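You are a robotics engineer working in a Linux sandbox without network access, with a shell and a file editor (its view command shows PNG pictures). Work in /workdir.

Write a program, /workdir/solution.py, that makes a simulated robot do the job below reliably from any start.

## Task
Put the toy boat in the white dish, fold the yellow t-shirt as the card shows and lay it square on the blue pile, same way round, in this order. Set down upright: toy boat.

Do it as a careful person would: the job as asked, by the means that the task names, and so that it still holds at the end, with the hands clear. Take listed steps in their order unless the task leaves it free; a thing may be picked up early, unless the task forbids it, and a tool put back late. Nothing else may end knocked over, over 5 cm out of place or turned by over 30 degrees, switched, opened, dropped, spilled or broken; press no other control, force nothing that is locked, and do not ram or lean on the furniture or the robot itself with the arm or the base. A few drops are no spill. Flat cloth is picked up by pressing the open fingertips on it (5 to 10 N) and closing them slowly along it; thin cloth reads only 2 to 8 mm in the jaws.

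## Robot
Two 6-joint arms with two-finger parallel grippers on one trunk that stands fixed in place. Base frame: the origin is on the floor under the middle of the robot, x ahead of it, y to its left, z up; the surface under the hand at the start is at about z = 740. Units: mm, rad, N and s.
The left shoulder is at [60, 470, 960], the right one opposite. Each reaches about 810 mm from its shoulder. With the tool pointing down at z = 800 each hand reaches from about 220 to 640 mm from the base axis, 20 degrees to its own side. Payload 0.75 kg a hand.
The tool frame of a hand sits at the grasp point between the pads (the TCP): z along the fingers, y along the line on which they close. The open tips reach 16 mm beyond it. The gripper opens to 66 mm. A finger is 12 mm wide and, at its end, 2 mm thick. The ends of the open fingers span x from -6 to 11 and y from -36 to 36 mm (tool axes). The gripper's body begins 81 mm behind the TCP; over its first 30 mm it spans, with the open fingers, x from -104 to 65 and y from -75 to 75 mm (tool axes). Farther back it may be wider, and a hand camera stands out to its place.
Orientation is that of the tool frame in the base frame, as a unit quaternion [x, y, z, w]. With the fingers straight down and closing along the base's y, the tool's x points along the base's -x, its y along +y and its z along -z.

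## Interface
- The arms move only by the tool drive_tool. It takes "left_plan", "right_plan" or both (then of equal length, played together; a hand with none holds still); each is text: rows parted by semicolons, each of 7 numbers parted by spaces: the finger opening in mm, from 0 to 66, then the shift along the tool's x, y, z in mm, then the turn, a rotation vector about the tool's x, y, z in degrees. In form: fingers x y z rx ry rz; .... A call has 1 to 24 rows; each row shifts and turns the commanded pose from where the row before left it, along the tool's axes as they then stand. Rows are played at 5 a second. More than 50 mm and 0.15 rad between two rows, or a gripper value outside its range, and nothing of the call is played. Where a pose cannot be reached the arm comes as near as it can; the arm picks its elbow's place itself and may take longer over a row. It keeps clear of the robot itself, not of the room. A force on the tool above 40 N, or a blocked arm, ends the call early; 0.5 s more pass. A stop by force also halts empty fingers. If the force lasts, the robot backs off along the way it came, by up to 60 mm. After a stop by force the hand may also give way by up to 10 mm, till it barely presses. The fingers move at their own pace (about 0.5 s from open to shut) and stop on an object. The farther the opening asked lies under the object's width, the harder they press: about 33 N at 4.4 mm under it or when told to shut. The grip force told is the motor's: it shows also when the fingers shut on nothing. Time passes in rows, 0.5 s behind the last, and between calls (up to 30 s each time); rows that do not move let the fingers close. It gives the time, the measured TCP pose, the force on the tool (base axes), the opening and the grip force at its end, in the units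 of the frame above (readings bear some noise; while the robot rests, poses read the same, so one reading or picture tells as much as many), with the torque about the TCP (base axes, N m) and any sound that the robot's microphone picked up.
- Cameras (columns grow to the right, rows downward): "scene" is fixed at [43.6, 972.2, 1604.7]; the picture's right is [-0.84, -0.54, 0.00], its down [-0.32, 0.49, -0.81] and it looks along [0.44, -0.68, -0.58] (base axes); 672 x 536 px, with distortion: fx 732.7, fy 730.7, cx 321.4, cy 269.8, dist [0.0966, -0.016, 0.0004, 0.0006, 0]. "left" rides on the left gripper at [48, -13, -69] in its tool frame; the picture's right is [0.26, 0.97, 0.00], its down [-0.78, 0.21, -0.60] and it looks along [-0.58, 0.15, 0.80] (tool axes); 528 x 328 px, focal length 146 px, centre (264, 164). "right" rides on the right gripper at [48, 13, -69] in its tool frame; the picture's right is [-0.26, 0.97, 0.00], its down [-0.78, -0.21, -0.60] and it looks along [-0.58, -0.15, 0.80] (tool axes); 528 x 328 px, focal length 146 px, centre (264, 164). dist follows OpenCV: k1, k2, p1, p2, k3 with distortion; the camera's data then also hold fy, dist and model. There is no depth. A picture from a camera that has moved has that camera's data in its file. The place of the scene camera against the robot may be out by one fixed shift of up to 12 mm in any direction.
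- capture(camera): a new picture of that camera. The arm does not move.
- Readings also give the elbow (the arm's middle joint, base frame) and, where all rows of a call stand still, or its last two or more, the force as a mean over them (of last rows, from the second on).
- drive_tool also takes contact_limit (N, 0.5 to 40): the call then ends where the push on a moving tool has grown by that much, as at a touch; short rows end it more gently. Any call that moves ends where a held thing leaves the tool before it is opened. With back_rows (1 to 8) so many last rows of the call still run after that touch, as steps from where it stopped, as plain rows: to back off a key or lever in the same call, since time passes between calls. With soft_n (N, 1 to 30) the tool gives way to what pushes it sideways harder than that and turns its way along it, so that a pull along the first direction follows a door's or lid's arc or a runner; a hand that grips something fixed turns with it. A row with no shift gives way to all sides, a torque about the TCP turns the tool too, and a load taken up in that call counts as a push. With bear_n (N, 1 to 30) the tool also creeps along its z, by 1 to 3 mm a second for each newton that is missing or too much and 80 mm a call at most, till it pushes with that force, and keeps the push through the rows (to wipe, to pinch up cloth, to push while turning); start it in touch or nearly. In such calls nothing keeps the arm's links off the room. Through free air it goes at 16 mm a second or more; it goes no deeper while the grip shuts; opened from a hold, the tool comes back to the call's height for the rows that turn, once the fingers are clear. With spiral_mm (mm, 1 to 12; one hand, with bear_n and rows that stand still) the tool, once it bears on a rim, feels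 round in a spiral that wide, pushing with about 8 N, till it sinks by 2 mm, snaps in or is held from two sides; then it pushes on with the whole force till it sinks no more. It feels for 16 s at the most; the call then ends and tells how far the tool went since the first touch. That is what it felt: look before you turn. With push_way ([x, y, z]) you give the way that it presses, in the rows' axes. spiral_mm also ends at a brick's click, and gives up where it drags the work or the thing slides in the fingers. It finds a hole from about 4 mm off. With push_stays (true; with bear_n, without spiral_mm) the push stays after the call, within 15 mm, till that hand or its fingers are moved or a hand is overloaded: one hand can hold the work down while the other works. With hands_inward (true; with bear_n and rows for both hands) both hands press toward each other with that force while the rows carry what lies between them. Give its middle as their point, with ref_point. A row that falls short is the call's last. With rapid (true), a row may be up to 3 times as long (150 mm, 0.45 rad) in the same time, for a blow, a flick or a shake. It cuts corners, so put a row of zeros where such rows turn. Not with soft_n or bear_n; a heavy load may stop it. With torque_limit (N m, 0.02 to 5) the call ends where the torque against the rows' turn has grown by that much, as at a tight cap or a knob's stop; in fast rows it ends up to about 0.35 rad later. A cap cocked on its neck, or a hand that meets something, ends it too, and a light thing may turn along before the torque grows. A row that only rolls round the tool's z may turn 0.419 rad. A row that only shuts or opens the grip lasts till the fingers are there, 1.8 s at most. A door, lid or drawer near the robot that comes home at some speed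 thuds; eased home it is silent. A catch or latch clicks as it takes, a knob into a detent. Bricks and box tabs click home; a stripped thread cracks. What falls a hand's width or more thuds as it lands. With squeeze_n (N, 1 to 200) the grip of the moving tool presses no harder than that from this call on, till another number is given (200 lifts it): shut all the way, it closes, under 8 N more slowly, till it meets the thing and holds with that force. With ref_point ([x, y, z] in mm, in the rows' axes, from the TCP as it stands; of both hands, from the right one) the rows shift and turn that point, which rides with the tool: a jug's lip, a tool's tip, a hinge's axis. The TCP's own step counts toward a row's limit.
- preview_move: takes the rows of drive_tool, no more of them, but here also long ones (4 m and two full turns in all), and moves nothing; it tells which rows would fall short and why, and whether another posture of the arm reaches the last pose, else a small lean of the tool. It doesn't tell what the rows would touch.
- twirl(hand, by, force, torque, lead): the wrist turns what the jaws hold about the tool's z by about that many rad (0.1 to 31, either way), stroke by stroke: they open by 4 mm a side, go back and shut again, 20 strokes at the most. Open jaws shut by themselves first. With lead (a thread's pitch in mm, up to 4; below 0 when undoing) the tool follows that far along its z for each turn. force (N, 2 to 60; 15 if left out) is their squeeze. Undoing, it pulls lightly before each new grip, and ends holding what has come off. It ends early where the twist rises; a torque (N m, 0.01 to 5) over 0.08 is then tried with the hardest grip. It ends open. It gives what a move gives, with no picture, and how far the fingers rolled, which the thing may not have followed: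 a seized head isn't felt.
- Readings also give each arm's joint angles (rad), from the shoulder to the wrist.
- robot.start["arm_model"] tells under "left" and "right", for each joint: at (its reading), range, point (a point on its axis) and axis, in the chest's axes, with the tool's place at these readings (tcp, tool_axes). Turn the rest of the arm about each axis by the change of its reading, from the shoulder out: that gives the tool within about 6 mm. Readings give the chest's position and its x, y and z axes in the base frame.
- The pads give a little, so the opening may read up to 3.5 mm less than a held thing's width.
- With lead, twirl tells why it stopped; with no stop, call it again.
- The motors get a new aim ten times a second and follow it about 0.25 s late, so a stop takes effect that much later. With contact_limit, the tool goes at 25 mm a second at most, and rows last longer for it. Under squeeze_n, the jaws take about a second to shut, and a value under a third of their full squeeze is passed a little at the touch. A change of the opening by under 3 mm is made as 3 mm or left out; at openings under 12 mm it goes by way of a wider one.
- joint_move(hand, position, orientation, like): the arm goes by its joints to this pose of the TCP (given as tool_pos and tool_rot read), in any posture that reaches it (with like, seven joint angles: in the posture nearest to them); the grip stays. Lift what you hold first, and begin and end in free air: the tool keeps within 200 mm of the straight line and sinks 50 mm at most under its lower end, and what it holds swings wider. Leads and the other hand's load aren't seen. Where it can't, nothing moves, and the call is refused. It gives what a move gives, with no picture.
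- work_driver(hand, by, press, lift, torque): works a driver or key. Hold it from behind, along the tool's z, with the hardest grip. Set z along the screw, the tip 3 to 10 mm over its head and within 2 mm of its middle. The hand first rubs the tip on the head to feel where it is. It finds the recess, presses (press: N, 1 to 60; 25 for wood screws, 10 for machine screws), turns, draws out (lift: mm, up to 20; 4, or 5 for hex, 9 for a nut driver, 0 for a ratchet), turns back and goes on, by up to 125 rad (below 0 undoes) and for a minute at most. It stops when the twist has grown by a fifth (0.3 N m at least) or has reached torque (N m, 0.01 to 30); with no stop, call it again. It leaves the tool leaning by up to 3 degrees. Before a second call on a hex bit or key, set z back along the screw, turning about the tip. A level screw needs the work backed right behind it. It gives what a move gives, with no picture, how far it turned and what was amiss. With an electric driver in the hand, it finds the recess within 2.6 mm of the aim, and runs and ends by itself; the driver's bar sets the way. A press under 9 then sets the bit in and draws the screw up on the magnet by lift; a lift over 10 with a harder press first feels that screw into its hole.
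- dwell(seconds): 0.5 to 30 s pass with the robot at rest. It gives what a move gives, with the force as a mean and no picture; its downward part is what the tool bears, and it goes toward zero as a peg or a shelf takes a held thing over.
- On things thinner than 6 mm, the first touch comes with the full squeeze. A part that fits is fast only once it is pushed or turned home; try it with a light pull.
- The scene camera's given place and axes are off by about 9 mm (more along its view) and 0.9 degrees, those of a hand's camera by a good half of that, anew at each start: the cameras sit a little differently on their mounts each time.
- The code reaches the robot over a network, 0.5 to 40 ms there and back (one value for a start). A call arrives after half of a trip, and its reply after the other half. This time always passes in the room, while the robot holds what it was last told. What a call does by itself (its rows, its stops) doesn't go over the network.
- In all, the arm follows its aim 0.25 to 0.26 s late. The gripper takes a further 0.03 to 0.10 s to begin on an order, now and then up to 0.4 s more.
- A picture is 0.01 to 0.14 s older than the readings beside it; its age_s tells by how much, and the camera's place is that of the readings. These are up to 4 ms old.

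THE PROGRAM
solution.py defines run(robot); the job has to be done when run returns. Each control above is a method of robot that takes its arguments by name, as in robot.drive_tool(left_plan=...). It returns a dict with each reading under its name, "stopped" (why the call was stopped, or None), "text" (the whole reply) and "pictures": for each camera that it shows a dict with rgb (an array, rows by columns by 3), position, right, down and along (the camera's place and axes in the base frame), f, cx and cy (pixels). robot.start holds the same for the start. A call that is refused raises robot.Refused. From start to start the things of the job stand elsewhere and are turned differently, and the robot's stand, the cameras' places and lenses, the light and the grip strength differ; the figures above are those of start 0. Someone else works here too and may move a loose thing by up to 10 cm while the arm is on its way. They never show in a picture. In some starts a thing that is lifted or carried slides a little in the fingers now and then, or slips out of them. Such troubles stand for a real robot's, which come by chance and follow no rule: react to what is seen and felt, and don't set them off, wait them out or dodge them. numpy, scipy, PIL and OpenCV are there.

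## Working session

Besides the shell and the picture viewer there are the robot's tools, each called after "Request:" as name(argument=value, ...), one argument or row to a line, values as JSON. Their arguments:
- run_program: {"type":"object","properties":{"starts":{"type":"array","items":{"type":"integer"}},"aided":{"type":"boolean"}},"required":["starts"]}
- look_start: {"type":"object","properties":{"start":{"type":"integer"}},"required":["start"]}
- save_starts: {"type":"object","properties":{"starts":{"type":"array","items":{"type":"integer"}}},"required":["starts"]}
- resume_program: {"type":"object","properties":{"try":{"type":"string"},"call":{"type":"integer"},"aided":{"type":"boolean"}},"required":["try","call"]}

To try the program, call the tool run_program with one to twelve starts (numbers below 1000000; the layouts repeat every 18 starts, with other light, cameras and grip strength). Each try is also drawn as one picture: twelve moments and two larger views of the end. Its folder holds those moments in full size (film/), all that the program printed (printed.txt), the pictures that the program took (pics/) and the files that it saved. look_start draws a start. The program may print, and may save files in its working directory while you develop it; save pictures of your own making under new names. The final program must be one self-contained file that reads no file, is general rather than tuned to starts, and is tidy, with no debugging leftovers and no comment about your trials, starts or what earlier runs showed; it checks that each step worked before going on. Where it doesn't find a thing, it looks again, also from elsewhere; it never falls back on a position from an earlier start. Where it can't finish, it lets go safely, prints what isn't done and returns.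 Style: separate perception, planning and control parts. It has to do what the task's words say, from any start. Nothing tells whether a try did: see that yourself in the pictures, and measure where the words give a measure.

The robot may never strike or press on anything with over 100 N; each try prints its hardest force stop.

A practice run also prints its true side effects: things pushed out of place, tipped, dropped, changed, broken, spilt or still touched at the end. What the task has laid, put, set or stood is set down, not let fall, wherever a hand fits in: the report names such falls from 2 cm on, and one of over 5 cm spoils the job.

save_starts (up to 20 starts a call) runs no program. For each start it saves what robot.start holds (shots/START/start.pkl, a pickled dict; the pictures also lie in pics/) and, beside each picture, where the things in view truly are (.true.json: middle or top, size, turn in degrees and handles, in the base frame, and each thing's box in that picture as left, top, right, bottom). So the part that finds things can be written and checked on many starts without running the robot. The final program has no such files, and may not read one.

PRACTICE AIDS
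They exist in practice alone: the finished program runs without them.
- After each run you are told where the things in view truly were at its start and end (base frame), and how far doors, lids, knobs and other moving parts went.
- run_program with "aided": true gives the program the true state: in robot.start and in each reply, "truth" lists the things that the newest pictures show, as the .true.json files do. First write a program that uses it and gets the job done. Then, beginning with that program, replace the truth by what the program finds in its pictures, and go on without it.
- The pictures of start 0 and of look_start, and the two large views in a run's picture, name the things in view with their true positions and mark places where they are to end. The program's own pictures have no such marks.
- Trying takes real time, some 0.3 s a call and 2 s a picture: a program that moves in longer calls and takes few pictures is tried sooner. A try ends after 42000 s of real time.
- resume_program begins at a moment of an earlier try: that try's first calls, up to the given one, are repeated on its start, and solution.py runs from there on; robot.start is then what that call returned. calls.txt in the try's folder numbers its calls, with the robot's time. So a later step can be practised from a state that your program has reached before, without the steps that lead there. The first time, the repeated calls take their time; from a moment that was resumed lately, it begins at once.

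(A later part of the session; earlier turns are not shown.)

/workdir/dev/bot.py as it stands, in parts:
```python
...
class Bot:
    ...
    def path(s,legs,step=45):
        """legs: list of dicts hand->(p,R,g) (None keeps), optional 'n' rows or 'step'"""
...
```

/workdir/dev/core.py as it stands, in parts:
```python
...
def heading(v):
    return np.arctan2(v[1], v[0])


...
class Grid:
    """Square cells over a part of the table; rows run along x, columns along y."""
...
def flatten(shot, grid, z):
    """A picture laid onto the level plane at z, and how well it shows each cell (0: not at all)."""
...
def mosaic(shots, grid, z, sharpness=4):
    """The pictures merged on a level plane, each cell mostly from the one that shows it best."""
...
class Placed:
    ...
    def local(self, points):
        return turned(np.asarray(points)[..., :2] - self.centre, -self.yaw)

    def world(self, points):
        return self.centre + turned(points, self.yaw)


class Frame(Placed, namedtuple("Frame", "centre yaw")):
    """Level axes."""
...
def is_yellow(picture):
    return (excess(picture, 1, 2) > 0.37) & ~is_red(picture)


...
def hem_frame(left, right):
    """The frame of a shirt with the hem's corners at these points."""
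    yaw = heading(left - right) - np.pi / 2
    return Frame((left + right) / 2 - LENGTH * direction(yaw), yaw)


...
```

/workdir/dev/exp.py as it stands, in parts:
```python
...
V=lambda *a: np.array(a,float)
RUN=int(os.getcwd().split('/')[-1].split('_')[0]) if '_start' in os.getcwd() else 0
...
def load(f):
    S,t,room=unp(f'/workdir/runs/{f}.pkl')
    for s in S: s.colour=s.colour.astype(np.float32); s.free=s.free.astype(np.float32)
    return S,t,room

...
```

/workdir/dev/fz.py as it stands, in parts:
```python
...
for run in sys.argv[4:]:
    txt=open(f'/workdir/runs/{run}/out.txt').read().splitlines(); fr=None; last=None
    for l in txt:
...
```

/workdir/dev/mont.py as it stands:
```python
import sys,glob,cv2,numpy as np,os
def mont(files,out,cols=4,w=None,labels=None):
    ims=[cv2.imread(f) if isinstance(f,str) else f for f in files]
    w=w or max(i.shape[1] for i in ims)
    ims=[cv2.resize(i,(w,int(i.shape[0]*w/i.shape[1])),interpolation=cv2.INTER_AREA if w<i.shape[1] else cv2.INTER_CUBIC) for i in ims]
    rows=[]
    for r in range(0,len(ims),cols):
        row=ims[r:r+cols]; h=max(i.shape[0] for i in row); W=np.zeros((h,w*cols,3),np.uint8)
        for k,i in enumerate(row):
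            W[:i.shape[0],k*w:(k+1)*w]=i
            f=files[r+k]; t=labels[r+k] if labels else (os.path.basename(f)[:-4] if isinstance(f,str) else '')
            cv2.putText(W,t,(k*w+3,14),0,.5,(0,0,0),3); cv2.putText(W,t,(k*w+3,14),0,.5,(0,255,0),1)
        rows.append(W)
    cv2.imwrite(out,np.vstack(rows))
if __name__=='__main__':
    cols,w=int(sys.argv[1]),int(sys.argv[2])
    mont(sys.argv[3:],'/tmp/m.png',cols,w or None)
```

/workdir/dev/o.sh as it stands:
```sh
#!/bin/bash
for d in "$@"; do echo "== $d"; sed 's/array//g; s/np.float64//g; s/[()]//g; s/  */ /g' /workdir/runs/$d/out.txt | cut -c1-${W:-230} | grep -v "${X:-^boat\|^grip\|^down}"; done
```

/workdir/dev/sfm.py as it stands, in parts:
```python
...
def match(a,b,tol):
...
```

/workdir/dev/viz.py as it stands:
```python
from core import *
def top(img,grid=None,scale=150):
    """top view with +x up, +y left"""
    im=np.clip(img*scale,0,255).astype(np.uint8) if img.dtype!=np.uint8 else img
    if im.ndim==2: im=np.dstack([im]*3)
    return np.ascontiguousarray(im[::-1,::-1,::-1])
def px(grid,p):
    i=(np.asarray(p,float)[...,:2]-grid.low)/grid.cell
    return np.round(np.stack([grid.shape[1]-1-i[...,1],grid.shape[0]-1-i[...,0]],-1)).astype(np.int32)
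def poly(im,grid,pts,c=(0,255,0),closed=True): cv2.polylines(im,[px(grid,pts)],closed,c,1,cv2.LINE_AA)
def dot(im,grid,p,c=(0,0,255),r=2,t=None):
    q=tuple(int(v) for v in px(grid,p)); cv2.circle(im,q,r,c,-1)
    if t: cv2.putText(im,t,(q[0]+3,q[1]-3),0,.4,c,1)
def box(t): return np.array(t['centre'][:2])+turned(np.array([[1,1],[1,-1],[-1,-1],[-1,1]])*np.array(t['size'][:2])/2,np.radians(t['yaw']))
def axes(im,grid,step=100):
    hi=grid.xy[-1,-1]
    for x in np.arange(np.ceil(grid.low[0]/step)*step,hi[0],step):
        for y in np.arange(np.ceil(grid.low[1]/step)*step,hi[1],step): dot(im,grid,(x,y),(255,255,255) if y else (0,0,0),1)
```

View /tmp/m.png

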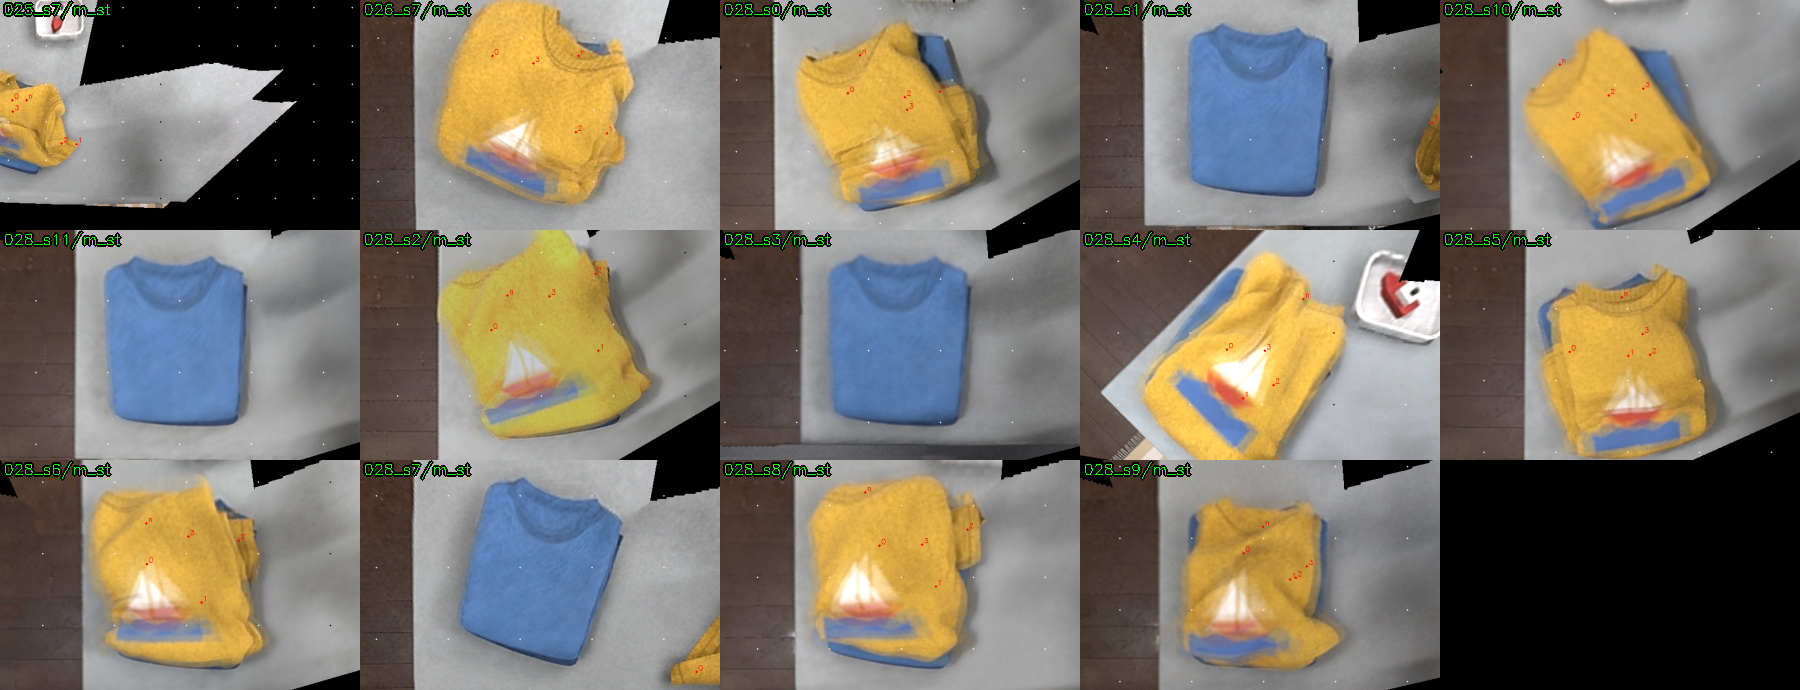

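```bash
cd /workdir; ls runs/029_start19 runs/029_start19/film; cat > dev/sv.py <<'E'
import sys; sys.path.insert(0,'/workdir/dev')
from exp import *
from mont import mont
ims=[];names=[]
for run in sys.argv[2:]:
    S,t,room=load(f'{run}/s_st')
    for k in map(int,sys.argv[1]):
        im=top(S[k].colour,scale=170) if False else np.clip(S[k].colour*170,0,255).astype(np.uint8)[...,::-1]
        ims.append(cv2.resize(im[40:230,150:380],None,fx=2,fy=2,interpolation=cv2.INTER_CUBIC)); names.append(run[4:])
mont(ims,'/tmp/m.png',4,460,names)
E
python3 - <<'E'
import cv2,glob,numpy as np
ims=[]
for s in (13,15,16,19):
    f=sorted(glob.glob(f'/workdir/runs/029_start{s}/film/*'))[-1]; im=cv2.imread(f); print(f,im.shape); ims.append(im)
cv2.imwrite('/tmp/m.png',np.vstack([np.hstack(ims[:2]),np.hstack(ims[2:])]))
E
```

```text
runs/029_start19:
bench.pkl
calls.log
calls.txt
film
film.png
h_mid.pkl
h_over.pkl
m_01tips.png
m_03hem.png
m_05flat.png
m_06fold.png
m_07fold.png
m_08fold.png
m_09fold.png
m_11package.png
m_14pile.png
m_st.png
out.txt
pics
printed.txt
s_01tips.pkl
s_03hem.pkl
s_05flat.pkl
s_06fold.pkl
s_07fold.pkl
s_08fold.pkl
s_09fold.pkl
s_11package.pkl
s_14pile.pkl
s_st.pkl
solution.py
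texts.log
v_02stretch.png
v_04hem.png
v_10hemdown.png
v_12over.png
v_13mid.png

runs/029_start19/film:
00_0s.png
01_20s.png
02_51s.png
03_68s.png
04_84s.png
05_106s.png
06_126s.png
07_152s.png
08_180s.png
09_212s.png
10_254s.png
11_280s.png
/workdir/runs/029_start13/film/11_288s.png (400, 640, 3)
/workdir/runs/029_start15/film/11_305s.png (400, 640, 3)
/workdir/runs/029_start16/film/11_339s.png (400, 640, 3)
/workdir/runs/029_start19/film/11_280s.png (400, 640, 3)
```

View /workdir/runs/029_start19/film.png

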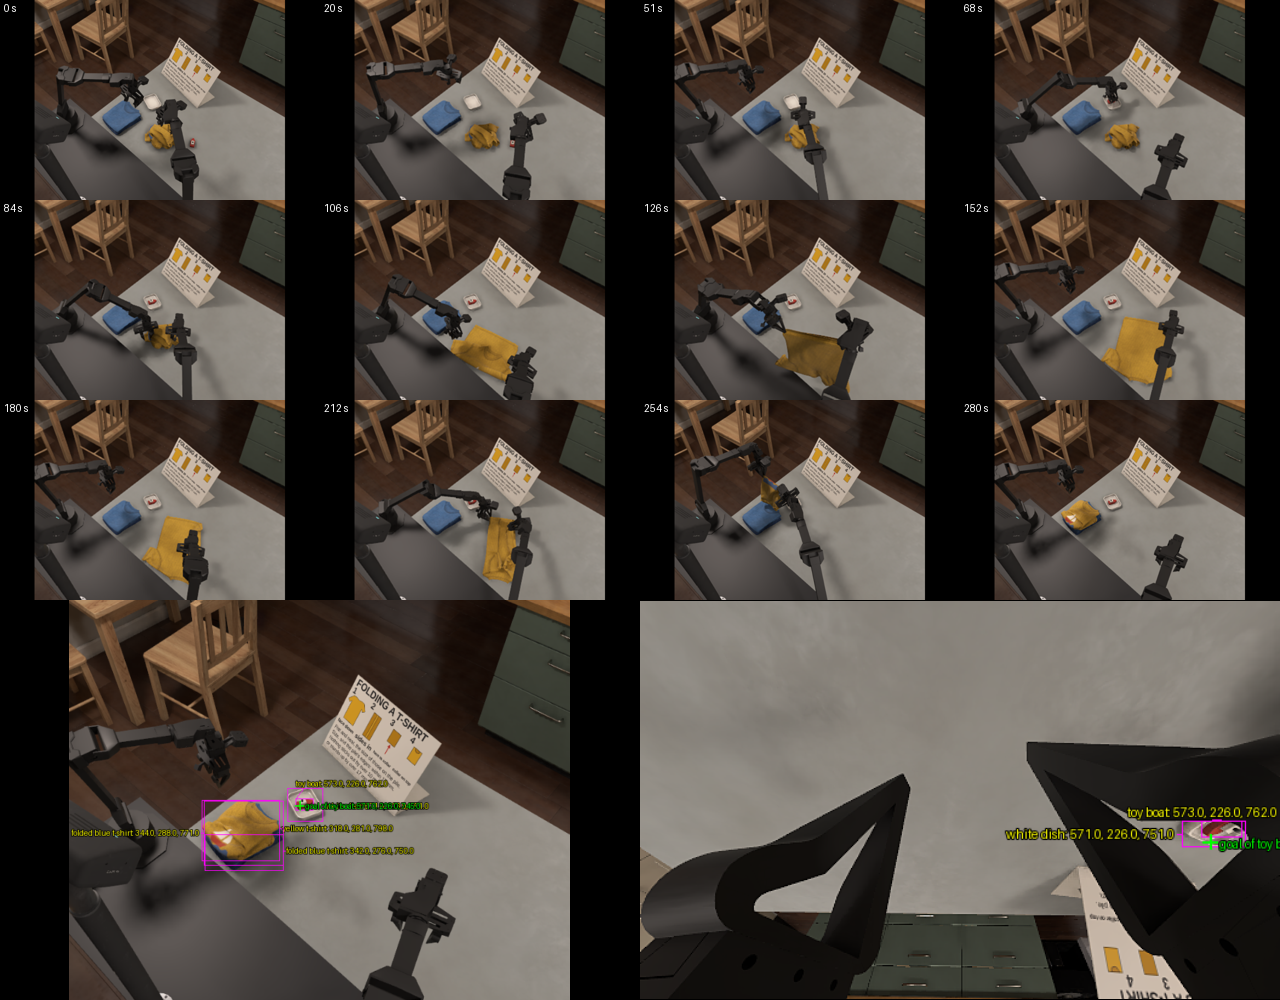

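```bash
cd /workdir/dev; cat src/p40_see.py; cat viz.py
```

```text
# ======================================================================================
# Perception: views from above
# ======================================================================================

def clear_of_fingers(shots):
    """The part of a hand camera's picture that its open fingers leave free."""
    stack = np.array([cv2.blur(shot.rgb, (3, 3)) for shot in shots]).astype(int)
    level = stack.max(axis=3)
    black = (level < 90) & (level - stack.min(axis=3) < 12 + level // 8)
    fingers = (black.mean(axis=0) > 0.7).astype(np.uint8)
    fingers[:70] = 0
    fingers = cv2.dilate(cv2.morphologyEx(fingers, cv2.MORPH_OPEN, np.ones((3, 3))), np.ones((11, 11)))
    return np.cumsum(fingers, axis=0) == 0


class Grid:
    """Square cells over a part of the table; rows run along x, columns along y."""

    def __init__(self, low, high, cell):
        self.low, self.cell = np.array(low, float), cell
        self.shape = tuple(np.ceil((np.array(high) - self.low) / cell).astype(int) + 1)
        self.xy = self.low + np.moveaxis(np.indices(self.shape), 0, -1) * cell

    @classmethod
    def around(cls, centre, radius, cell):
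        return cls(np.asarray(centre)[:2] - radius, np.asarray(centre)[:2] + radius, cell)

    def sample(self, values, points, outside=0.0):
        index = (np.asarray(points, float)[..., :2] - self.low) / self.cell
        flat = ndimage.map_coordinates(np.asarray(values, np.float32), index.reshape(-1, 2).T, order=1, cval=outside)
        return flat.reshape(index.shape[:-1])

    def fill(self, polygon):
        mask = np.zeros(self.shape, np.uint8)
        corners = np.round((np.asarray(polygon)[:, 1::-1] - self.low[::-1]) / self.cell * 16).astype(np.int32)
        return cv2.fillPoly(mask, [corners], 1, shift=4) > 0

    def depth(self, mask):
        """Distance to the mask's outline: positive inside it, negative outside."""
        inner, outer = (cv2.distanceTransform(m.astype(np.uint8), cv2.DIST_L2, 0) for m in (mask, ~mask))
        return np.clip((inner - outer + np.where(mask, -0.5, 0.5)) * self.cell, -2000, 2000)

    def disc(self, radius):
        size = 2 * int(round(radius / self.cell)) + 1
        return cv2.getStructuringElement(cv2.MORPH_ELLIPSE, (size, size))

    def opened(self, mask, radius):
        return cv2.morphologyEx(mask.astype(np.uint8), cv2.MORPH_OPEN, self.disc(radius)) > 0

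    def closed(self, mask, radius):
        return cv2.morphologyEx(mask.astype(np.uint8), cv2.MORPH_CLOSE, self.disc(radius)) > 0

    def area(self, mask):
        return mask.sum() * self.cell ** 2


def largest(mask):
    labels, count = ndimage.label(mask)
    return labels == 1 + np.bincount(labels.ravel())[1:].argmax() if count else mask


def flatten(shot, grid, z):
    """A picture laid onto the level plane at z, and how well it shows each cell (0: not at all)."""
    points = at_height(grid.xy, z)
    pixels = shot.project(points).astype(np.float32)
    picture = cv2.remap(shot.colour, pixels, None, cv2.INTER_CUBIC)
    seen = cv2.remap(shot.free, pixels, None, cv2.INTER_LINEAR)
    sight = shot.position - points
    steepness = np.maximum(sight[..., 2], 0) / norm(sight)
    return picture, (seen * steepness ** 4 * (300 / norm(sight)) ** 2).astype(np.float32)


def mosaic(shots, grid, z, sharpness=4):
    """The pictures merged on a level plane, each cell mostly from the one that shows it best."""
    total, weights = np.zeros(grid.shape + (3,)), np.zeros(grid.shape)
    for shot in shots:
        picture, quality = flatten(shot, grid, z)
        weight = quality.astype(float) ** sharpness
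        total += picture * weight[..., None]
        weights += weight
    return (total / np.maximum(weights, 1e-300)[..., None]).astype(np.float32), weights ** (1 / sharpness)


def table_colour(rgb, free):
    """The commonest bright and nearly neutral colour in a picture."""
    pixels = rgb[free].astype(float)[::7] + 1
    top = pixels.max(axis=1)
    pale = pixels[(top > 60) & (top - pixels.min(axis=1) < 0.3 * top)]
    return np.median(pale, axis=0) if len(pale) > 300 else None


class Eyes:
    """Takes calibrated pictures whose colours are scaled so that the table is near (1, 1, 1)."""

    def __init__(self, arms, shots, errors):
        self.arms, self.errors = arms, errors
        self.free, self.tint = {}, {}
        for hand in HANDS:
            own = [shot for shot in shots if shot.hand == hand]
            clear = clear_of_fingers(own)
            inside = cv2.distanceTransform(np.pad(clear, 1).astype(np.uint8), cv2.DIST_L2, 3)[1:-1, 1:-1]
            self.free[hand] = np.clip((inside - 2) / 14, 0, 1)
            colours = [table_colour(shot.rgb, clear) for shot in own]
            self.tint[hand] = np.median([c for c in colours if c is not None], axis=0)
        for shot in shots:
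            self.develop(shot)

    def develop(self, shot):
        shot.colour = (shot.rgb / self.tint[shot.hand]).astype(np.float32)
        level = shot.colour.max(axis=2)
        black = (level < 0.42) & (level - shot.colour.min(axis=2) < 0.06 + 0.15 * level)
        black = cv2.dilate(cv2.morphologyEx(black.astype(np.uint8), cv2.MORPH_OPEN, np.ones((5, 5))), np.ones((5, 5)))
        shot.free = self.free[shot.hand] * np.where(black, 0.05, 1).astype(np.float32)
        return shot.place(self.errors[shot.hand])

    def shoot(self, hand):
        return self.develop(self.arms.capture(hand))


from core import *
def top(img,grid=None,scale=150):
    """top view with +x up, +y left"""
    im=np.clip(img*scale,0,255).astype(np.uint8) if img.dtype!=np.uint8 else img
    if im.ndim==2: im=np.dstack([im]*3)
    return np.ascontiguousarray(im[::-1,::-1,::-1])
def px(grid,p):
    i=(np.asarray(p,float)[...,:2]-grid.low)/grid.cell
    return np.round(np.stack([grid.shape[1]-1-i[...,1],grid.shape[0]-1-i[...,0]],-1)).astype(np.int32)
def poly(im,grid,pts,c=(0,255,0),closed=True): cv2.polylines(im,[px(grid,pts)],closed,c,1,cv2.LINE_AA)
def dot(im,grid,p,c=(0,0,255),r=2,t=None):
    q=tuple(int(v) for v in px(grid,p)); cv2.circle(im,q,r,c,-1)
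    if t: cv2.putText(im,t,(q[0]+3,q[1]-3),0,.4,c,1)
def box(t): return np.array(t['centre'][:2])+turned(np.array([[1,1],[1,-1],[-1,-1],[-1,1]])*np.array(t['size'][:2])/2,np.radians(t['yaw']))
def axes(im,grid,step=100):
    hi=grid.xy[-1,-1]
    for x in np.arange(np.ceil(grid.low[0]/step)*step,hi[0],step):
        for y in np.arange(np.ceil(grid.low[1]/step)*step,hi[1],step): dot(im,grid,(x,y),(255,255,255) if y else (0,0,0),1)
```

```bash
cd /workdir/dev; cat > hm.py <<'E'
"""height maps on the pile: python3 hm.py RUN…"""
from exp import *
from mont import mont
import re
def relief(S,frame,G,zs):
    class W: xy=frame.world(G.xy); shape=G.shape
    costs=[]
    for z in zs:
        P=[flatten(s,W,z) for s in S]; f=[]
        for p,q in P:
            g=np.log(np.maximum(p,0.02)); g=cv2.GaussianBlur(g,None,0.8)-cv2.GaussianBlur(g,None,4); g/=np.sqrt(cv2.GaussianBlur((g*g).sum(2),None,4)+1e-5)[...,None]; f.append(g*(q>0)[...,None])
        c=sum((a*b).sum(2) for a,b in itertools.combinations(f,2)); costs.append(cv2.GaussianBlur(c,None,4))
    costs=ndimage.gaussian_filter1d(np.array(costs),0.7,axis=0); H=zs[costs.argmax(0)]; H=ndimage.median_filter(H,5)
    class W2: xy=frame.world(G.xy); shape=G.shape
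    out=np.zeros(G.shape+(3,),np.float32)
    for z in np.unique(H): out[H==z]=mosaic(S,W2,z,1)[0][H==z]
    return H,out
if __name__=='__main__':
    ims=[];names=[]
    for run in sys.argv[1:]:
        S,t,room=load(f'{run}/s_st'); l=[l for l in open(f'/workdir/runs/{run}/out.txt') if '] pile {' in l][-1]; b=eval(l[l.index('{'):]); fr=Frame(V(*b['centre'][:2]),np.radians(b['yaw']+90))
        G=Grid((-150,-140),(150,140),1.5); H,out=relief(S,fr,G,np.arange(738.,850,2.5))
        im=cv2.resize(top(out,scale=170),None,fx=2,fy=2,interpolation=cv2.INTER_CUBIC); hv=cv2.resize(cv2.applyColorMap(np.clip((H-772)*4,0,255).astype(np.uint8)[::-1,::-1],cv2.COLORMAP_JET),None,fx=2,fy=2)
        for i in (im,hv): cv2.polylines(i,[px(G,V(*[(a*114.5,c*94.5) for a,c in((1,1),(1,-1),(-1,-1),(-1,1))]))*2],True,(255,255,255),1)
        Y=is_yellow(out)&(H>770); print(run,'top',t['top_z'],'pct',np.percentile(H[ndimage.binary_erosion(Y,iterations=4)],[5,25,50,75,95,99.5])-782 if Y.sum()>2000 else '')
        ims+=[im,hv]; names+=[run[4:],'']
    mont(ims,'/tmp/m.png',4,376,names)
E
time python3 hm.py 029_start13 029_start15 029_start16 029_start19 029_start23 029_start20
```

```text
029_start13 top 836.0 pct [11.  26.  33.5 41.  48.5 56. ]
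029_start15 top 827.0 pct [23.5 28.5 33.5 36.  41.  43.5]
029_start16 top 827.0 pct [23.5 31.  36.  38.5 41.  43.5]
029_start19 top 825.0 pct [13.5 23.5 28.5 36.  43.5 53.5]
029_start23 top 832.0 pct [11.  23.5 31.  38.5 46.  51. ]
029_start20 top 784.0 pct 
real	0m17.442s
user	0m17.263s
sys	0m0.128s
```

View /tmp/m.png

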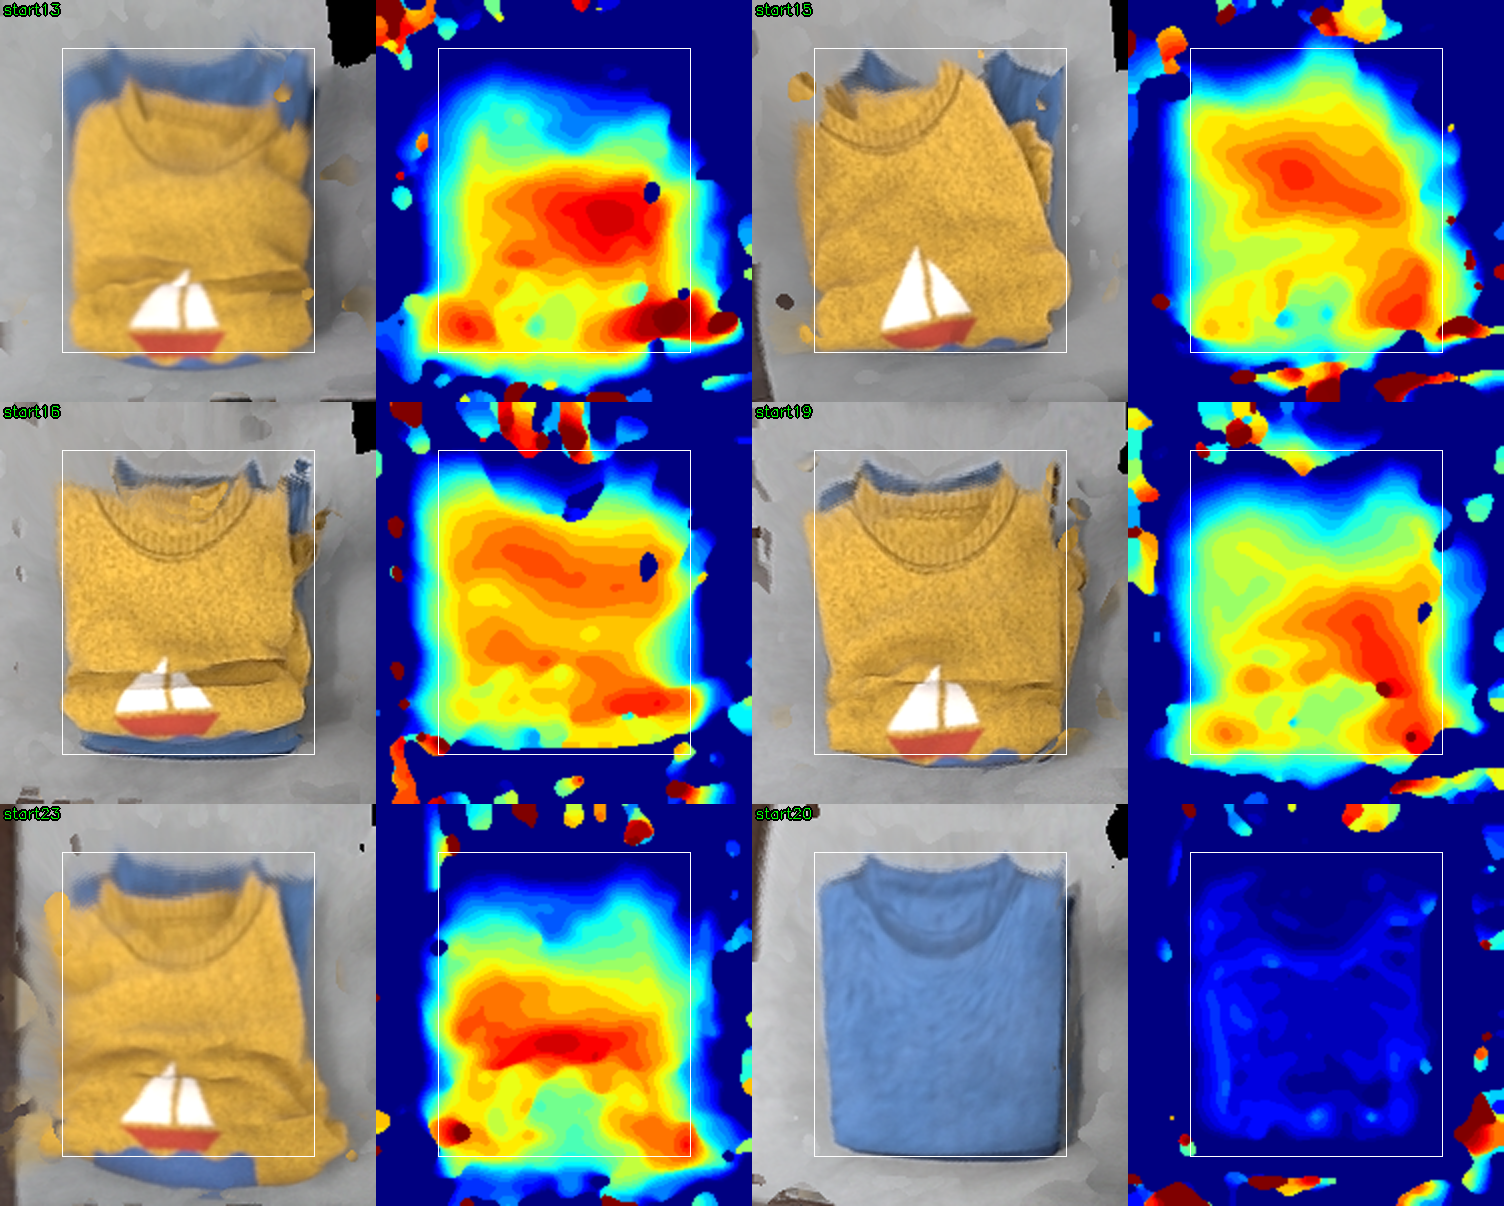

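```bash
cd /workdir; python3 - <<'E'
import cv2,glob,sys
sys.path.insert(0,'dev')
from mont import mont
ims=[];n=[]
for s in (12,13,15,16,19,21):
    d=f'runs/029_start{s}'
    a=cv2.imread(sorted(glob.glob(d+'/m_*hem.png'))[0]); ims.append(a[:,150:]); n.append(str(s))
    b=cv2.imread(sorted(glob.glob(d+'/v_*hem.png'))[0]); ims.append(b[150:500,300:650]); n.append('')
mont(ims,'/tmp/m.png',4,400,n)
E
grep -h "] hem \[" runs/029_start{12,13,15,16,19,21}/out.txt | cut -c1-260
```

```text
[112 t=125.1 r=1528] hem [[146.0, -124.0, 1180.0], [267.0, -395.0, 1190.0], [295.0, -398.0, 873.0], [131.0, -87.0, 848.0]] [243.0, -301.0, 798.0] [ 143.8 -125.7 1182.3] [ 264.  -388.5 1187. ] [1.8, 4.3]
[116 t=126.7 r=1632] hem [[164.0, -131.0, 1185.0], [285.0, -390.0, 1193.0], [298.0, -414.0, 849.0], [148.0, -96.0, 857.0]] [218.0, -279.0, 793.0] [ 160.  -125.7 1183.6] [ 289.3 -381.3 1187. ] [3.4, 3.4]
[97 t=109.9 r=1514] hem [[159.0, -124.0, 1177.0], [297.0, -380.0, 1189.0], [314.0, -407.0, 860.0], [123.0, -79.0, 860.0]] [238.0, -289.0, 799.0] [ 156.7 -122.7 1183.5] [ 296.5 -380.1 1192.1] [2.1, 3.6]
[139 t=164.2 r=3023] hem [[159.0, -149.0, 1185.0], [299.0, -395.0, 1189.0], [306.0, -442.0, 868.0], [171.0, -97.0, 855.0]] [247.0, -317.0, 793.0] [ 148.7 -147.4 1183.8] [ 284.3 -403.4 1191.1] [2.3, 2.7]
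[113 t=127.7 r=1939] hem [[162.0, -119.0, 1188.0], [294.0, -386.0, 1187.0], [304.0, -412.0, 853.0], [117.0, -85.0, 853.0]] [234.0, -292.0, 794.0] [ 159.7 -122.3 1182.1] [ 290.6 -378.7 1185.3] [2.5, 4.0]
[172 t=176.7 r=1872] hem [[137.0, -164.0, 1173.0], [270.0, -443.0, 1186.0], [242.0, -507.0, 855.0], [142.0, -136.0, 850.0]] [195.0, -325.0, 793.0] [ 135.4 -169.8 1187.3] [ 257.7 -438.6 1189.6] [1.8, 3.5]
```

View /tmp/m.png

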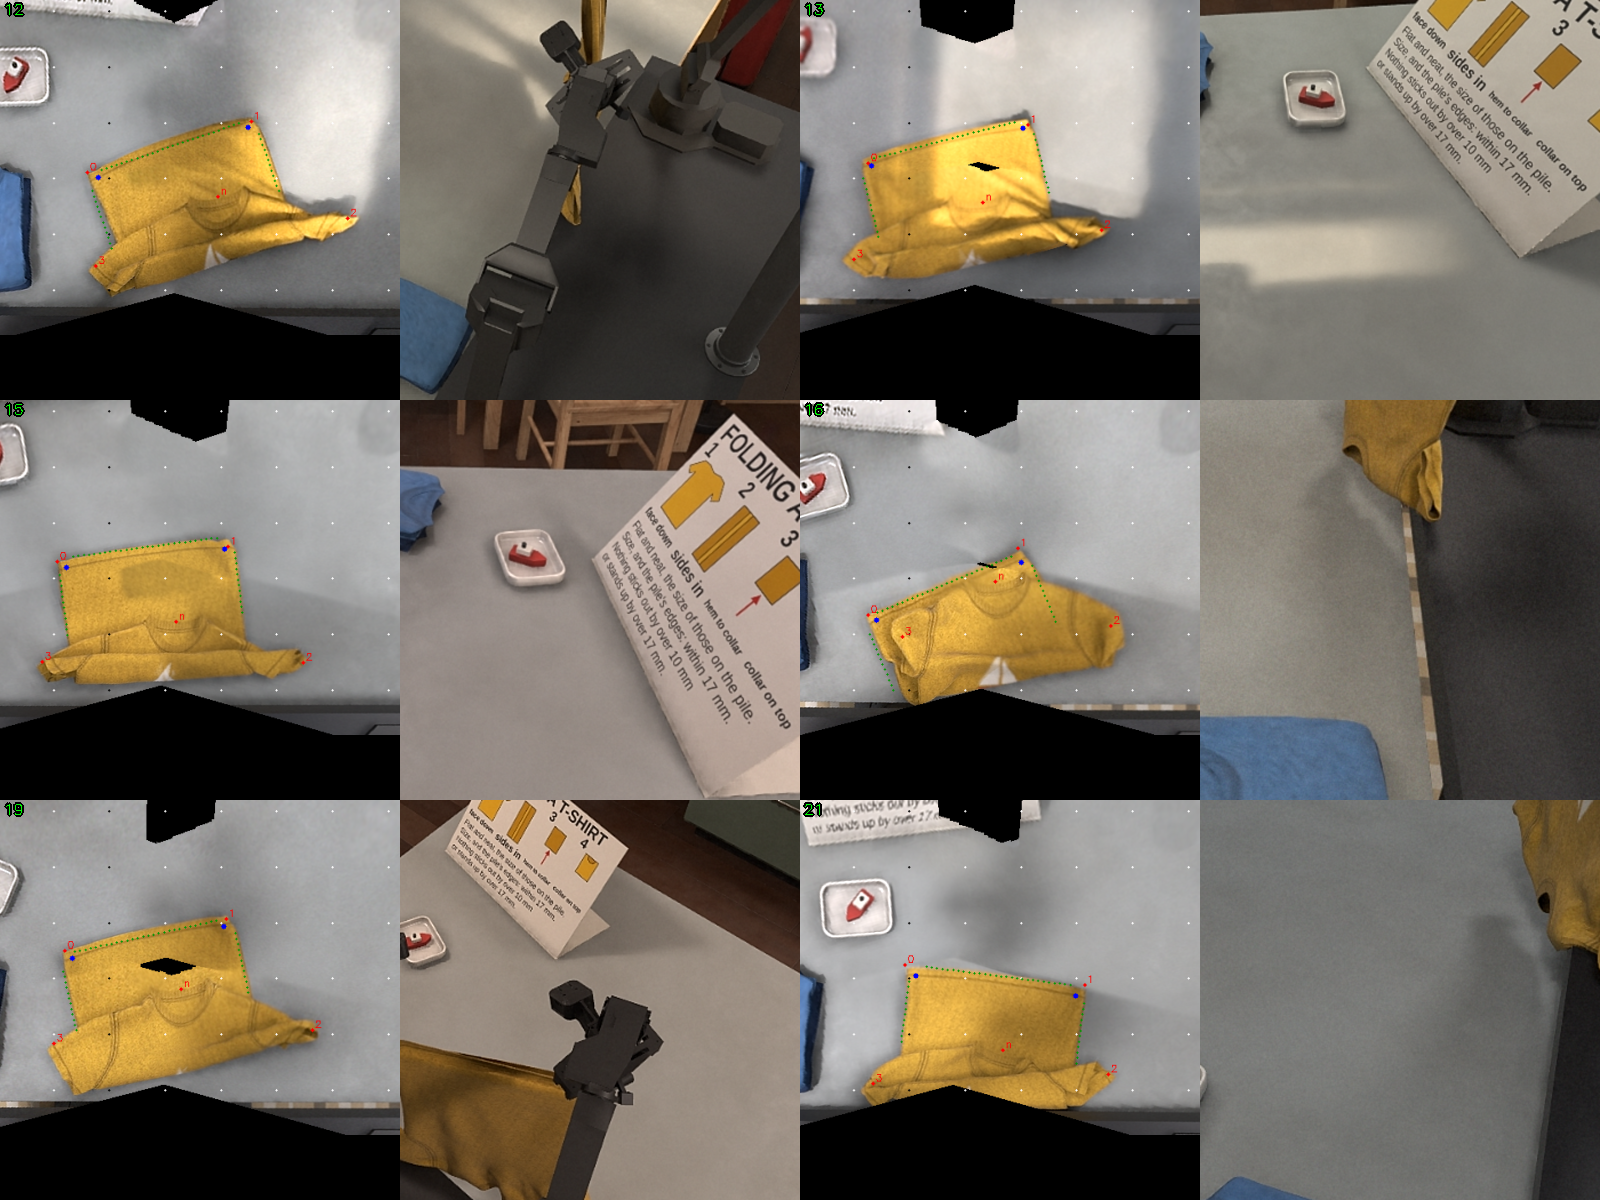

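```bash
cd /workdir/dev; cat > t22.py <<'E'
from exp import *
import glob,re
for f in sorted(glob.glob('/workdir/runs/0*_start*/out.txt')):
    hang=None
    for l in open(f):
        m=re.match(r'\[.*?\] (\S+) (\[\[.*?\]\]) (\[.*?\])',l)
        if not m: continue
        oc=np.array(eval(m[2])); n=np.array(eval(m[3])); fr=hem_frame(oc[0,:2],oc[1,:2])
        if m[1]=='hem' and oc[0,2]>1000:
            L=fr.local(np.vstack([oc,n]))-(432,0); hang=(np.round(L[2]),np.round(L[3]),np.round(L[4]),oc[2:,2])
        elif hang and oc[0,2]<800:
            fr=Frame(n[:2],heading(oc[:2,:2].mean(0)-n[:2])); L=fr.local(oc)
            print(f.split('/')[3],m[1],'hang R',hang[0],'L',hang[1],'n',hang[2],hang[3],'-> R',np.round(L[2]),oc[2,2],'L',np.round(L[3]),oc[3,2],'neck',n[:2],round(np.degrees(fr.yaw))); hang=None
E
python3 t22.py | sed 's/  */ /g'; grep -A12 "def lay_flat" src_026/p7*.py src_028/p7*.py | grep "hang(\|for u"
```

```text
020_start0 07flat hang R [ 24. 195.] L [ 61. 316.] n [ 36. 338.] [ 744. 1182.] -> R [ 81. 232.] 742.0 L [ 112. -217.] 747.0 neck [ 470. -334.] 97
020_start11 07flat hang R [ 15. -98.] L [-78. 57.] n [-17. -39.] [841. 834.] -> R [ 74. -85.] 741.0 L [34. 50.] 797.0 neck [ 292. -289.] 39
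020_start14 07flat hang R [ 70. -57.] L [-35. 65.] n [56. -1.] [838. 843.] -> R [67. 90.] 750.0 L [167. -73.] 741.0 neck [ 236. -283.] 28
020_start16 07flat hang R [ 57. -60.] L [-38. 15.] n [51. 14.] [861. 869.] -> R [29. 78.] 744.0 L [132. -8.] 741.0 neck [ 262. -229.] 30
020_start2 07flat hang R [ -25. -126.] L [-39. 65.] n [ -7. -36.] [835. 873.] -> R [ 19. 110.] 744.0 L [150. -78.] 741.0 neck [ 245. -237.] 25
020_start3 07flat hang R [ 35. -29.] L [-71. -6.] n [2. 6.] [834. 874.] -> R [29. 20.] 760.0 L [167. 7.] 741.0 neck [ 237. -274.] 30
020_start4 07flat hang R [ 89. -52.] L [-62. 23.] n [20. 3.] [867. 867.] -> R [36. 11.] 774.0 L [164. -35.] 741.0 neck [ 223. -273.] 28
020_start5 07flat hang R [-20. 109.] L [ 14. 348.] n [ 7. 308.] [ 809. 1179.] -> R [153. 201.] 749.0 L [ 45. -215.] 744.0 neck [ 473. -320.] 100
020_start6 07flat hang R [54. 26.] L [253. 165.] n [216. 140.] [ 816. 1183.] -> R [105. 225.] 751.0 L [ 109. -229.] 742.0 neck [ 441. -312.] 84
020_start8 07flat hang R [ 97. -20.] L [295. -50.] n [285. -35.] [ 795. 1186.] -> R [ 82. 232.] 745.0 L [ 115. -204.] 745.0 neck [ 449. -305.] 85
022_start0 06hem hang R [ 166. -160.] L [ 210. -160.] n [ 219. -218.] [ 806. 1181.] -> R [ -3. -175.] 742.0 L [ 65. 162.] 748.0 neck [363. -13.] -45
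022_start14 05tips hang R [166. 18.] L [299. 19.] n [286. 32.] [ 763. 1178.] -> R [ 97. -224.] 749.0 L [ 87. 204.] 747.0 neck [297. -50.] -38
022_start2 07hem hang R [ -15. -209.] L [ 15. 194.] n [-11. -42.] [866. 859.] -> R [ 101. -174.] 741.0 L [ 95. 237.] 741.0 neck [ 259. -291.] 34
028_start0 07flat hang R [ -5. -189.] L [ 3. 181.] n [-3. -9.] [863. 884.] -> R [ 111. -181.] 741.0 L [107. 213.] 743.0 neck [ 240. -231.] 25
028_start1 05tips hang R [ 8. -168.] L [-32. 214.] n [ 2. -19.] [851. 862.] -> R [ 96. -145.] 741.0 L [ 82. 234.] 753.0 neck [ 250. -257.] 29
028_start10 08flat hang R [ 7. -194.] L [ -6. 178.] n [ 3. -29.] [858. 841.] -> R [ 102. -160.] 741.0 L [ 88. 239.] 748.0 neck [ 242. -250.] 29
028_start11 05flat hang R [ -7. -190.] L [ 19. 150.] n [-12. -37.] [858. 856.] -> R [ 120. -170.] 741.0 L [ 84. 233.] 743.0 neck [ 260. -304.] 37
028_start2 05flat hang R [ 14. -188.] L [-34. 175.] n [-13. -37.] [857. 845.] -> R [ 94. -166.] 741.0 L [ 90. 217.] 741.0 neck [ 248. -270.] 33
028_start3 st hang R [ -33. -194.] L [18. 72.] n [ 41. -125.] [954. 863.] -> R [ 65. -126.] 766.0 L [111. 188.] 741.0 neck [ 343. -362.] 39
028_start4 10hem hang R [ -5. -186.] L [ -2. 206.] n [-9. 7.] [854. 870.] -> R [ 95. -223.] 741.0 L [119. 214.] 753.0 neck [ 219. -277.] 31
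028_start4 12flat hang R [ -25. -183.] L [ 1. 195.] n [-23. -4.] [881. 872.] -> R [ 118. -155.] 741.0 L [132. 217.] 751.0 neck [ 219. -292.] 31
028_start5 05flat hang R [ 8. -168.] L [-26. 208.] n [ 7. -32.] [859. 860.] -> R [ 119. -152.] 741.0 L [ 81. 244.] 747.0 neck [ 248. -251.] 29
028_start6 05flat hang R [ 11. -165.] L [ -7. 204.] n [ 7. -20.] [855. 856.] -> R [ 117. -151.] 741.0 L [ 75. 235.] 744.0 neck [ 238. -274.] 31
028_start8 05flat hang R [ 10. -171.] L [-22. 212.] n [ 12. -21.] [852. 865.] -> R [ 116. -159.] 741.0 L [ 81. 237.] 752.0 neck [ 239. -247.] 28
028_start9 05flat hang R [ 5. -179.] L [-26. 202.] n [ 3. -39.] [860. 858.] -> R [ 86. -133.] 741.0 L [ 94. 241.] 746.0 neck [ 257. -260.] 32
029_start12 05flat hang R [ 24. -163.] L [ 1. 188.] n [ 16. -53.] [873. 848.] -> R [ 107. -131.] 741.0 L [ 88. 237.] 747.0 neck [ 246. -279.] 30
029_start13 05flat hang R [ 2. -170.] L [ 0. 181.] n [-14. -14.] [849. 857.] -> R [ 112. -158.] 741.0 L [ 83. 241.] 749.0 neck [ 239. -250.] 28
029_start15 05flat hang R [ 2. -177.] L [-10. 202.] n [ -9. -37.] [860. 860.] -> R [ 100. -134.] 741.0 L [ 91. 233.] 744.0 neck [ 257. -267.] 33
029_start16 06flat hang R [ -17. -186.] L [ 36. 181.] n [ -7. -48.] [868. 855.] -> R [ 83. -156.] 741.0 L [ 90. 233.] 746.0 neck [ 258. -301.] 34
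029_start17 05flat hang R [ 3. -179.] L [ 4. 182.] n [-29. -32.] [858. 848.] -> R [ 100. -138.] 741.0 L [ 81. 228.] 751.0 neck [ 249. -267.] 30
029_start18 05flat hang R [ 8. -177.] L [-12. 194.] n [ 7. -45.] [865. 855.] -> R [ 104. -152.] 746.0 L [ 86. 237.] 751.0 neck [ 244. -257.] 30
029_start19 05flat hang R [ -3. -177.] L [-25. 199.] n [-12. -38.] [853. 853.] -> R [ 94. -142.] 741.0 L [ 73. 226.] 746.0 neck [ 260. -267.] 31
029_start20 05flat hang R [ -19. -224.] L [-16. 188.] n [ 5. -41.] [863. 850.] -> R [ 109. -189.] 741.0 L [ 71. 228.] 747.0 neck [ 251. -279.] 33
029_start21 05flat hang R [ -53. -200.] L [ 17. 178.] n [-17. -16.] [855. 850.] -> R [ 76. -235.] 745.0 L [ 79. 236.] 747.0 neck [ 223. -304.] 27
029_start22 05tips hang R [ -14. -139.] L [ 12. 181.] n [-4. 36.] [859. 886.] -> R [ 89. -198.] 743.0 L [131. 164.] 765.0 neck [ 219. -265.] 28
029_start23 05flat hang R [ 3. -176.] L [-30. 204.] n [-27. -28.] [859. 858.] -> R [ 104. -148.] 741.0 L [ 83. 238.] 749.0 neck [ 253. -255.] 31
src_026/p75_spread.py-        hands.carry(hands.shift(UP * 70), self.hang(frame, 170, span, 380, 40),
src_026/p75_spread.py-                    self.hang(frame, 10, span, 465, 36), self.hang(frame, -10, span, 450, 12))
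src_026/p75_spread.py-        hands.carry(*(self.hang(frame, u, span, height, step)
src_026/p75_spread.py-                      for u, height, step in ((-5, 430, 20), (365, 40, 36), (390, 25, 25), (415, 7, 20))))
src_028/p75_spread.py-        hands.carry(hands.shift(UP * 70), self.hang(frame, 170, span, 380, 40),
src_028/p75_spread.py-                    self.hang(frame, 10, span, 465, 36), self.hang(frame, -10, span, 450, 12))
src_028/p75_spread.py-        hands.carry(*(self.hang(frame, u, span, height, step)
src_028/p75_spread.py-                      for u, height, step in ((-5, 430, 20), (365, 40, 36), (390, 25, 25), (415, 7, 20))))
```

```bash
cd /workdir; X='^boat\|^grip\|^down\|stretch' W=250 dev/o.sh 029_start20 | tail -32 | head -22; X='^boat\|^grip\|^down\|stretch' W=250 dev/o.sh 029_start21 | grep -A6 -B12 "Not done" | head -24; X=zzz W=200 dev/o.sh 029_start14 | head -20
```

```text
[123 t=136.1 r=2070] 05flat [[503.0, 77.0, 743.0], [681.0, -186.0, 742.0], [446.0, -377.0, 741.0], [185.0, -50.0, 747.0]] [251.0, -279.0, 742.0] 774.0
dish Boxcentre=[630.4, 128.2], yaw=1.2490457207486465, size=[124.1, 101.6] [627.0, 130.0, 751.0]
frame [ 240.4 -291.3] 33.3 0.85 40:75/133 80:225/186 120:227/198 160:208/193 200:158/156 240:86/156 280:157/157 320:158/158 360:158/158 400:158/155
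[135 t=146.3 r=2092] 06fold [[503.0, 77.0, 743.0], [681.0, -186.0, 742.0], [446.0, -377.0, 741.0], [185.0, -50.0, 747.0]] [251.0, -279.0, 742.0] 774.0
 shut 1.7 'right', 3.8, 20.9, [ 656. , -184.3, 740. ], [2.1, 5. , 8.4], 33, 24 
turn in {'right': [ 412.2, -138.8]} {'right': [410.2, -45.8]}
frame [ 259.9 -293.5] 32.9 0.9 40:115/120 80:232/170 120:239/190 160:216/184 200:163/140 240:160/136 280:160/128 320:158/114 360:156/99 400:152/79
[149 t=165.1 r=2504] 07fold [[529.0, 68.0, 747.0], [634.0, -113.0, 748.0], [476.0, -366.0, 741.0], [203.0, -40.0, 749.0]] [269.0, -284.0, 742.0] 773.0
 shut 1.5 'right', 2.5, 18.7, [ 470., -374., 740.], [-1.3, 2.5, 5. ], 33, 0 
turn in {'right': [ 132.6, -181.7]} {'right': [130.6, -25.1]}
frame [ 263.3 -293.3] 33.1 0.89 40:129/89 80:232/98 120:239/99 160:215/98 200:163/97 240:108/99 280:160/103 320:158/109 360:156/105 400:152/84
[163 t=183.5 r=2921] 08fold [[529.0, 68.0, 747.0], [637.0, -123.0, 746.0], [396.0, -261.0, 759.0], [203.0, -40.0, 749.0]] [273.0, -286.0, 742.0] 785.0
 shut 1.5 'right', 4.3, 6.9, [229.3, -39.6, 740. ], [-2.3, 0.2, 4.7], 18, 31 'left', 4.2, 3.8, [528. , 47.8, 740. ], [ 2.5, -5.6, 6.9], -12, 14 
turn in {'right': [102.8, 233.1], 'left': [410.6, 138.5]} {'right': [100.8, 2.5], 'left': [408.6, 26. ]}
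frame [ 260.3 -256.9] 26.9 0.86 40:99/88 80:97/95 120:88/93 160:88/90 200:89/87 240:100/85 280:102/85 320:102/88 360:106/96 400:113/80
[180 t=206.9 r=3355] 09fold [[592.0, -11.0, 774.0], [650.0, -121.0, 741.0], [397.0, -231.0, 759.0], [323.0, -224.0, 766.0]] [271.0, -255.0, 742.0] 784.0
trim 34.83898467525333 [400. 101.8]
 shut 1.6 'left', 0.0, 16.5, [563.6, 17.4, 740. ], [ 0.9, -5.1, 8.9], -18, 31 
 shut 3.2 'left', 2.9, 21.1, [574.1, 15.2, 740. ], [11.6, -1.1, 8.2], -49, 31 FIRM
turn in {'left': [400. , 101.8]} {'left': [398. , 42.9]}
UNREACHABLE {'left': [600.3, -47.3, 759. ], [ 0.6, -0.5, -0.6]}
Not done: the t-shirt is not folded neatly on the pile a move would leave the arms' reach.
frame [ 210.5 -309.2] 25.3 0.98 40:108/130 80:219/180 120:239/224 160:217/196 200:160/124 240:157/111 280:159/98 320:157/92 360:157/84 400:157/78
[206 t=216.5 r=2473] 07fold [[539.0, 13.0, 742.0], [617.0, -174.0, 754.0], [430.0, -460.0, 746.0], [203.0, -51.0, 748.0]] [230.0, -305.0, 742.0] 765.0
 shut 1.5 'right', 1.9, 32.9, [ 420., -446., 740.], [-1.3, 0.5, 1.5], 25, 0 
turn in {'right': [ 131. , -213.2]} {'right': [129. , -11.2]}
frame [ 214.2 -310.6] 25.8 0.98 40:113/101 80:219/108 120:240/111 160:219/113 200:161/112 240:158/106 280:159/102 320:158/94 360:157/86 400:156/80
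[220 t=235.6 r=2824] 08fold [[539.0, 13.0, 742.0], [586.0, -146.0, 758.0], [342.0, -263.0, 750.0], [203.0, -51.0, 748.0]] [234.0, -308.0, 742.0] 770.0
 shut 1.7 'right', 2.9, 33.0, [224.7, -57. , 740. ], [1.1, 3. , 7.3], 161, 38 'left', 1.9, 32.3, [518.8, -2.5, 740. ], [ 4. , -9.4, 5. ], -19, 24 
turn in {'right': [113.4, 230.1], 'left': [412.7, 140.3]} {'right': [111.4, 3.8], 'left': [410.7, 25.1]}
frame [ 255.6 -272.4] 34.2 0.76 40:103/76 80:97/86 120:89/91 160:86/97 200:86/96 240:87/93 280:85/88 320:84/83 360:83/79 400:78/76
[237 t=260.0 r=3298] 09fold [[602.0, -11.0, 761.0], [588.0, -58.0, 757.0], [357.0, -194.0, 747.0], [317.0, -210.0, 757.0]] [251.0, -240.0, 742.0] 774.0
hem {'left': [418.4, 60.2], 'right': [399. , -61.2]}
 shut 1.7 'right', 3.4, 23.6, [ 616.6, -105.6, 740. ], [5.2, 3.3, 6.5], 64, 31 
Not done: the t-shirt is not folded neatly on the pile the cloth is out of reach.
Traceback most recent call last:
 File "/workdir/dev/core.py", line 2164, in run
 fold_and_stackbench, boat_job
 ~~~~~~~~~~~~~~^^^^^^^^^^^^^^^^^
 File "/workdir/dev/core.py", line 2149, in fold_and_stack
 raise Trouble"; ".joinamiss
== 029_start14
[32 t=22.9 r=71] surveyed Boxcentre=[379.4, 160.1], yaw=-0.028563734271644492, size=[221.9, 176. ] {'name': 'folded blue t-shirt', 'centre': [392.0, 160.0, 771.0], 'size': [189.0, 229.0, 21.0], 'yaw':
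dish Boxcentre=[610.3, 83.4], yaw=1.1341692018636425, size=[121.4, 99.2] [614.0, 88.0, 751.0]
boat Boxcentre=[ 493.1, -269.4], yaw=-1.183441324931115, size=[59.7, 28.4] [501.0, -267.0, 757.0]
grip 27.2 [-0.5 -0.4 1.1]
down 27.2 [-1.2 0.8 0.7] [-10.2 -11.5 6.9]
dish Boxcentre=[609.7, 83.6], yaw=1.122072991034448, size=[121.9, 99.8] [614.0, 88.0, 751.0]
boat Boxcentre=[457.8, -20.9], yaw=-0.7709821155830632, size=[58.5, 28.8] [465.0, -17.0, 757.0]
grip 27.2 [ 2.3 -3.6 6.6]
rim 19 [130. 153. 157. 162.]
down 27.2 [ 3.4 -1. 5.8] [-15.2 9.8 8.4]
Not done: the toy boat is not in the dish and the t-shirt is not folded neatly on the pile the dish can't be found.
Traceback most recent call last:
 File "/workdir/dev/core.py", line 2162, in run
 boat_job.run
 ~~~~~~~~~~~~^^
 File "/workdir/dev/core.py", line 1596, in run
 self.locate_dish
 ~~~~~~~~~~~~~~~~^^
 File "/workdir/dev/core.py", line 1540, in locate_dish
```

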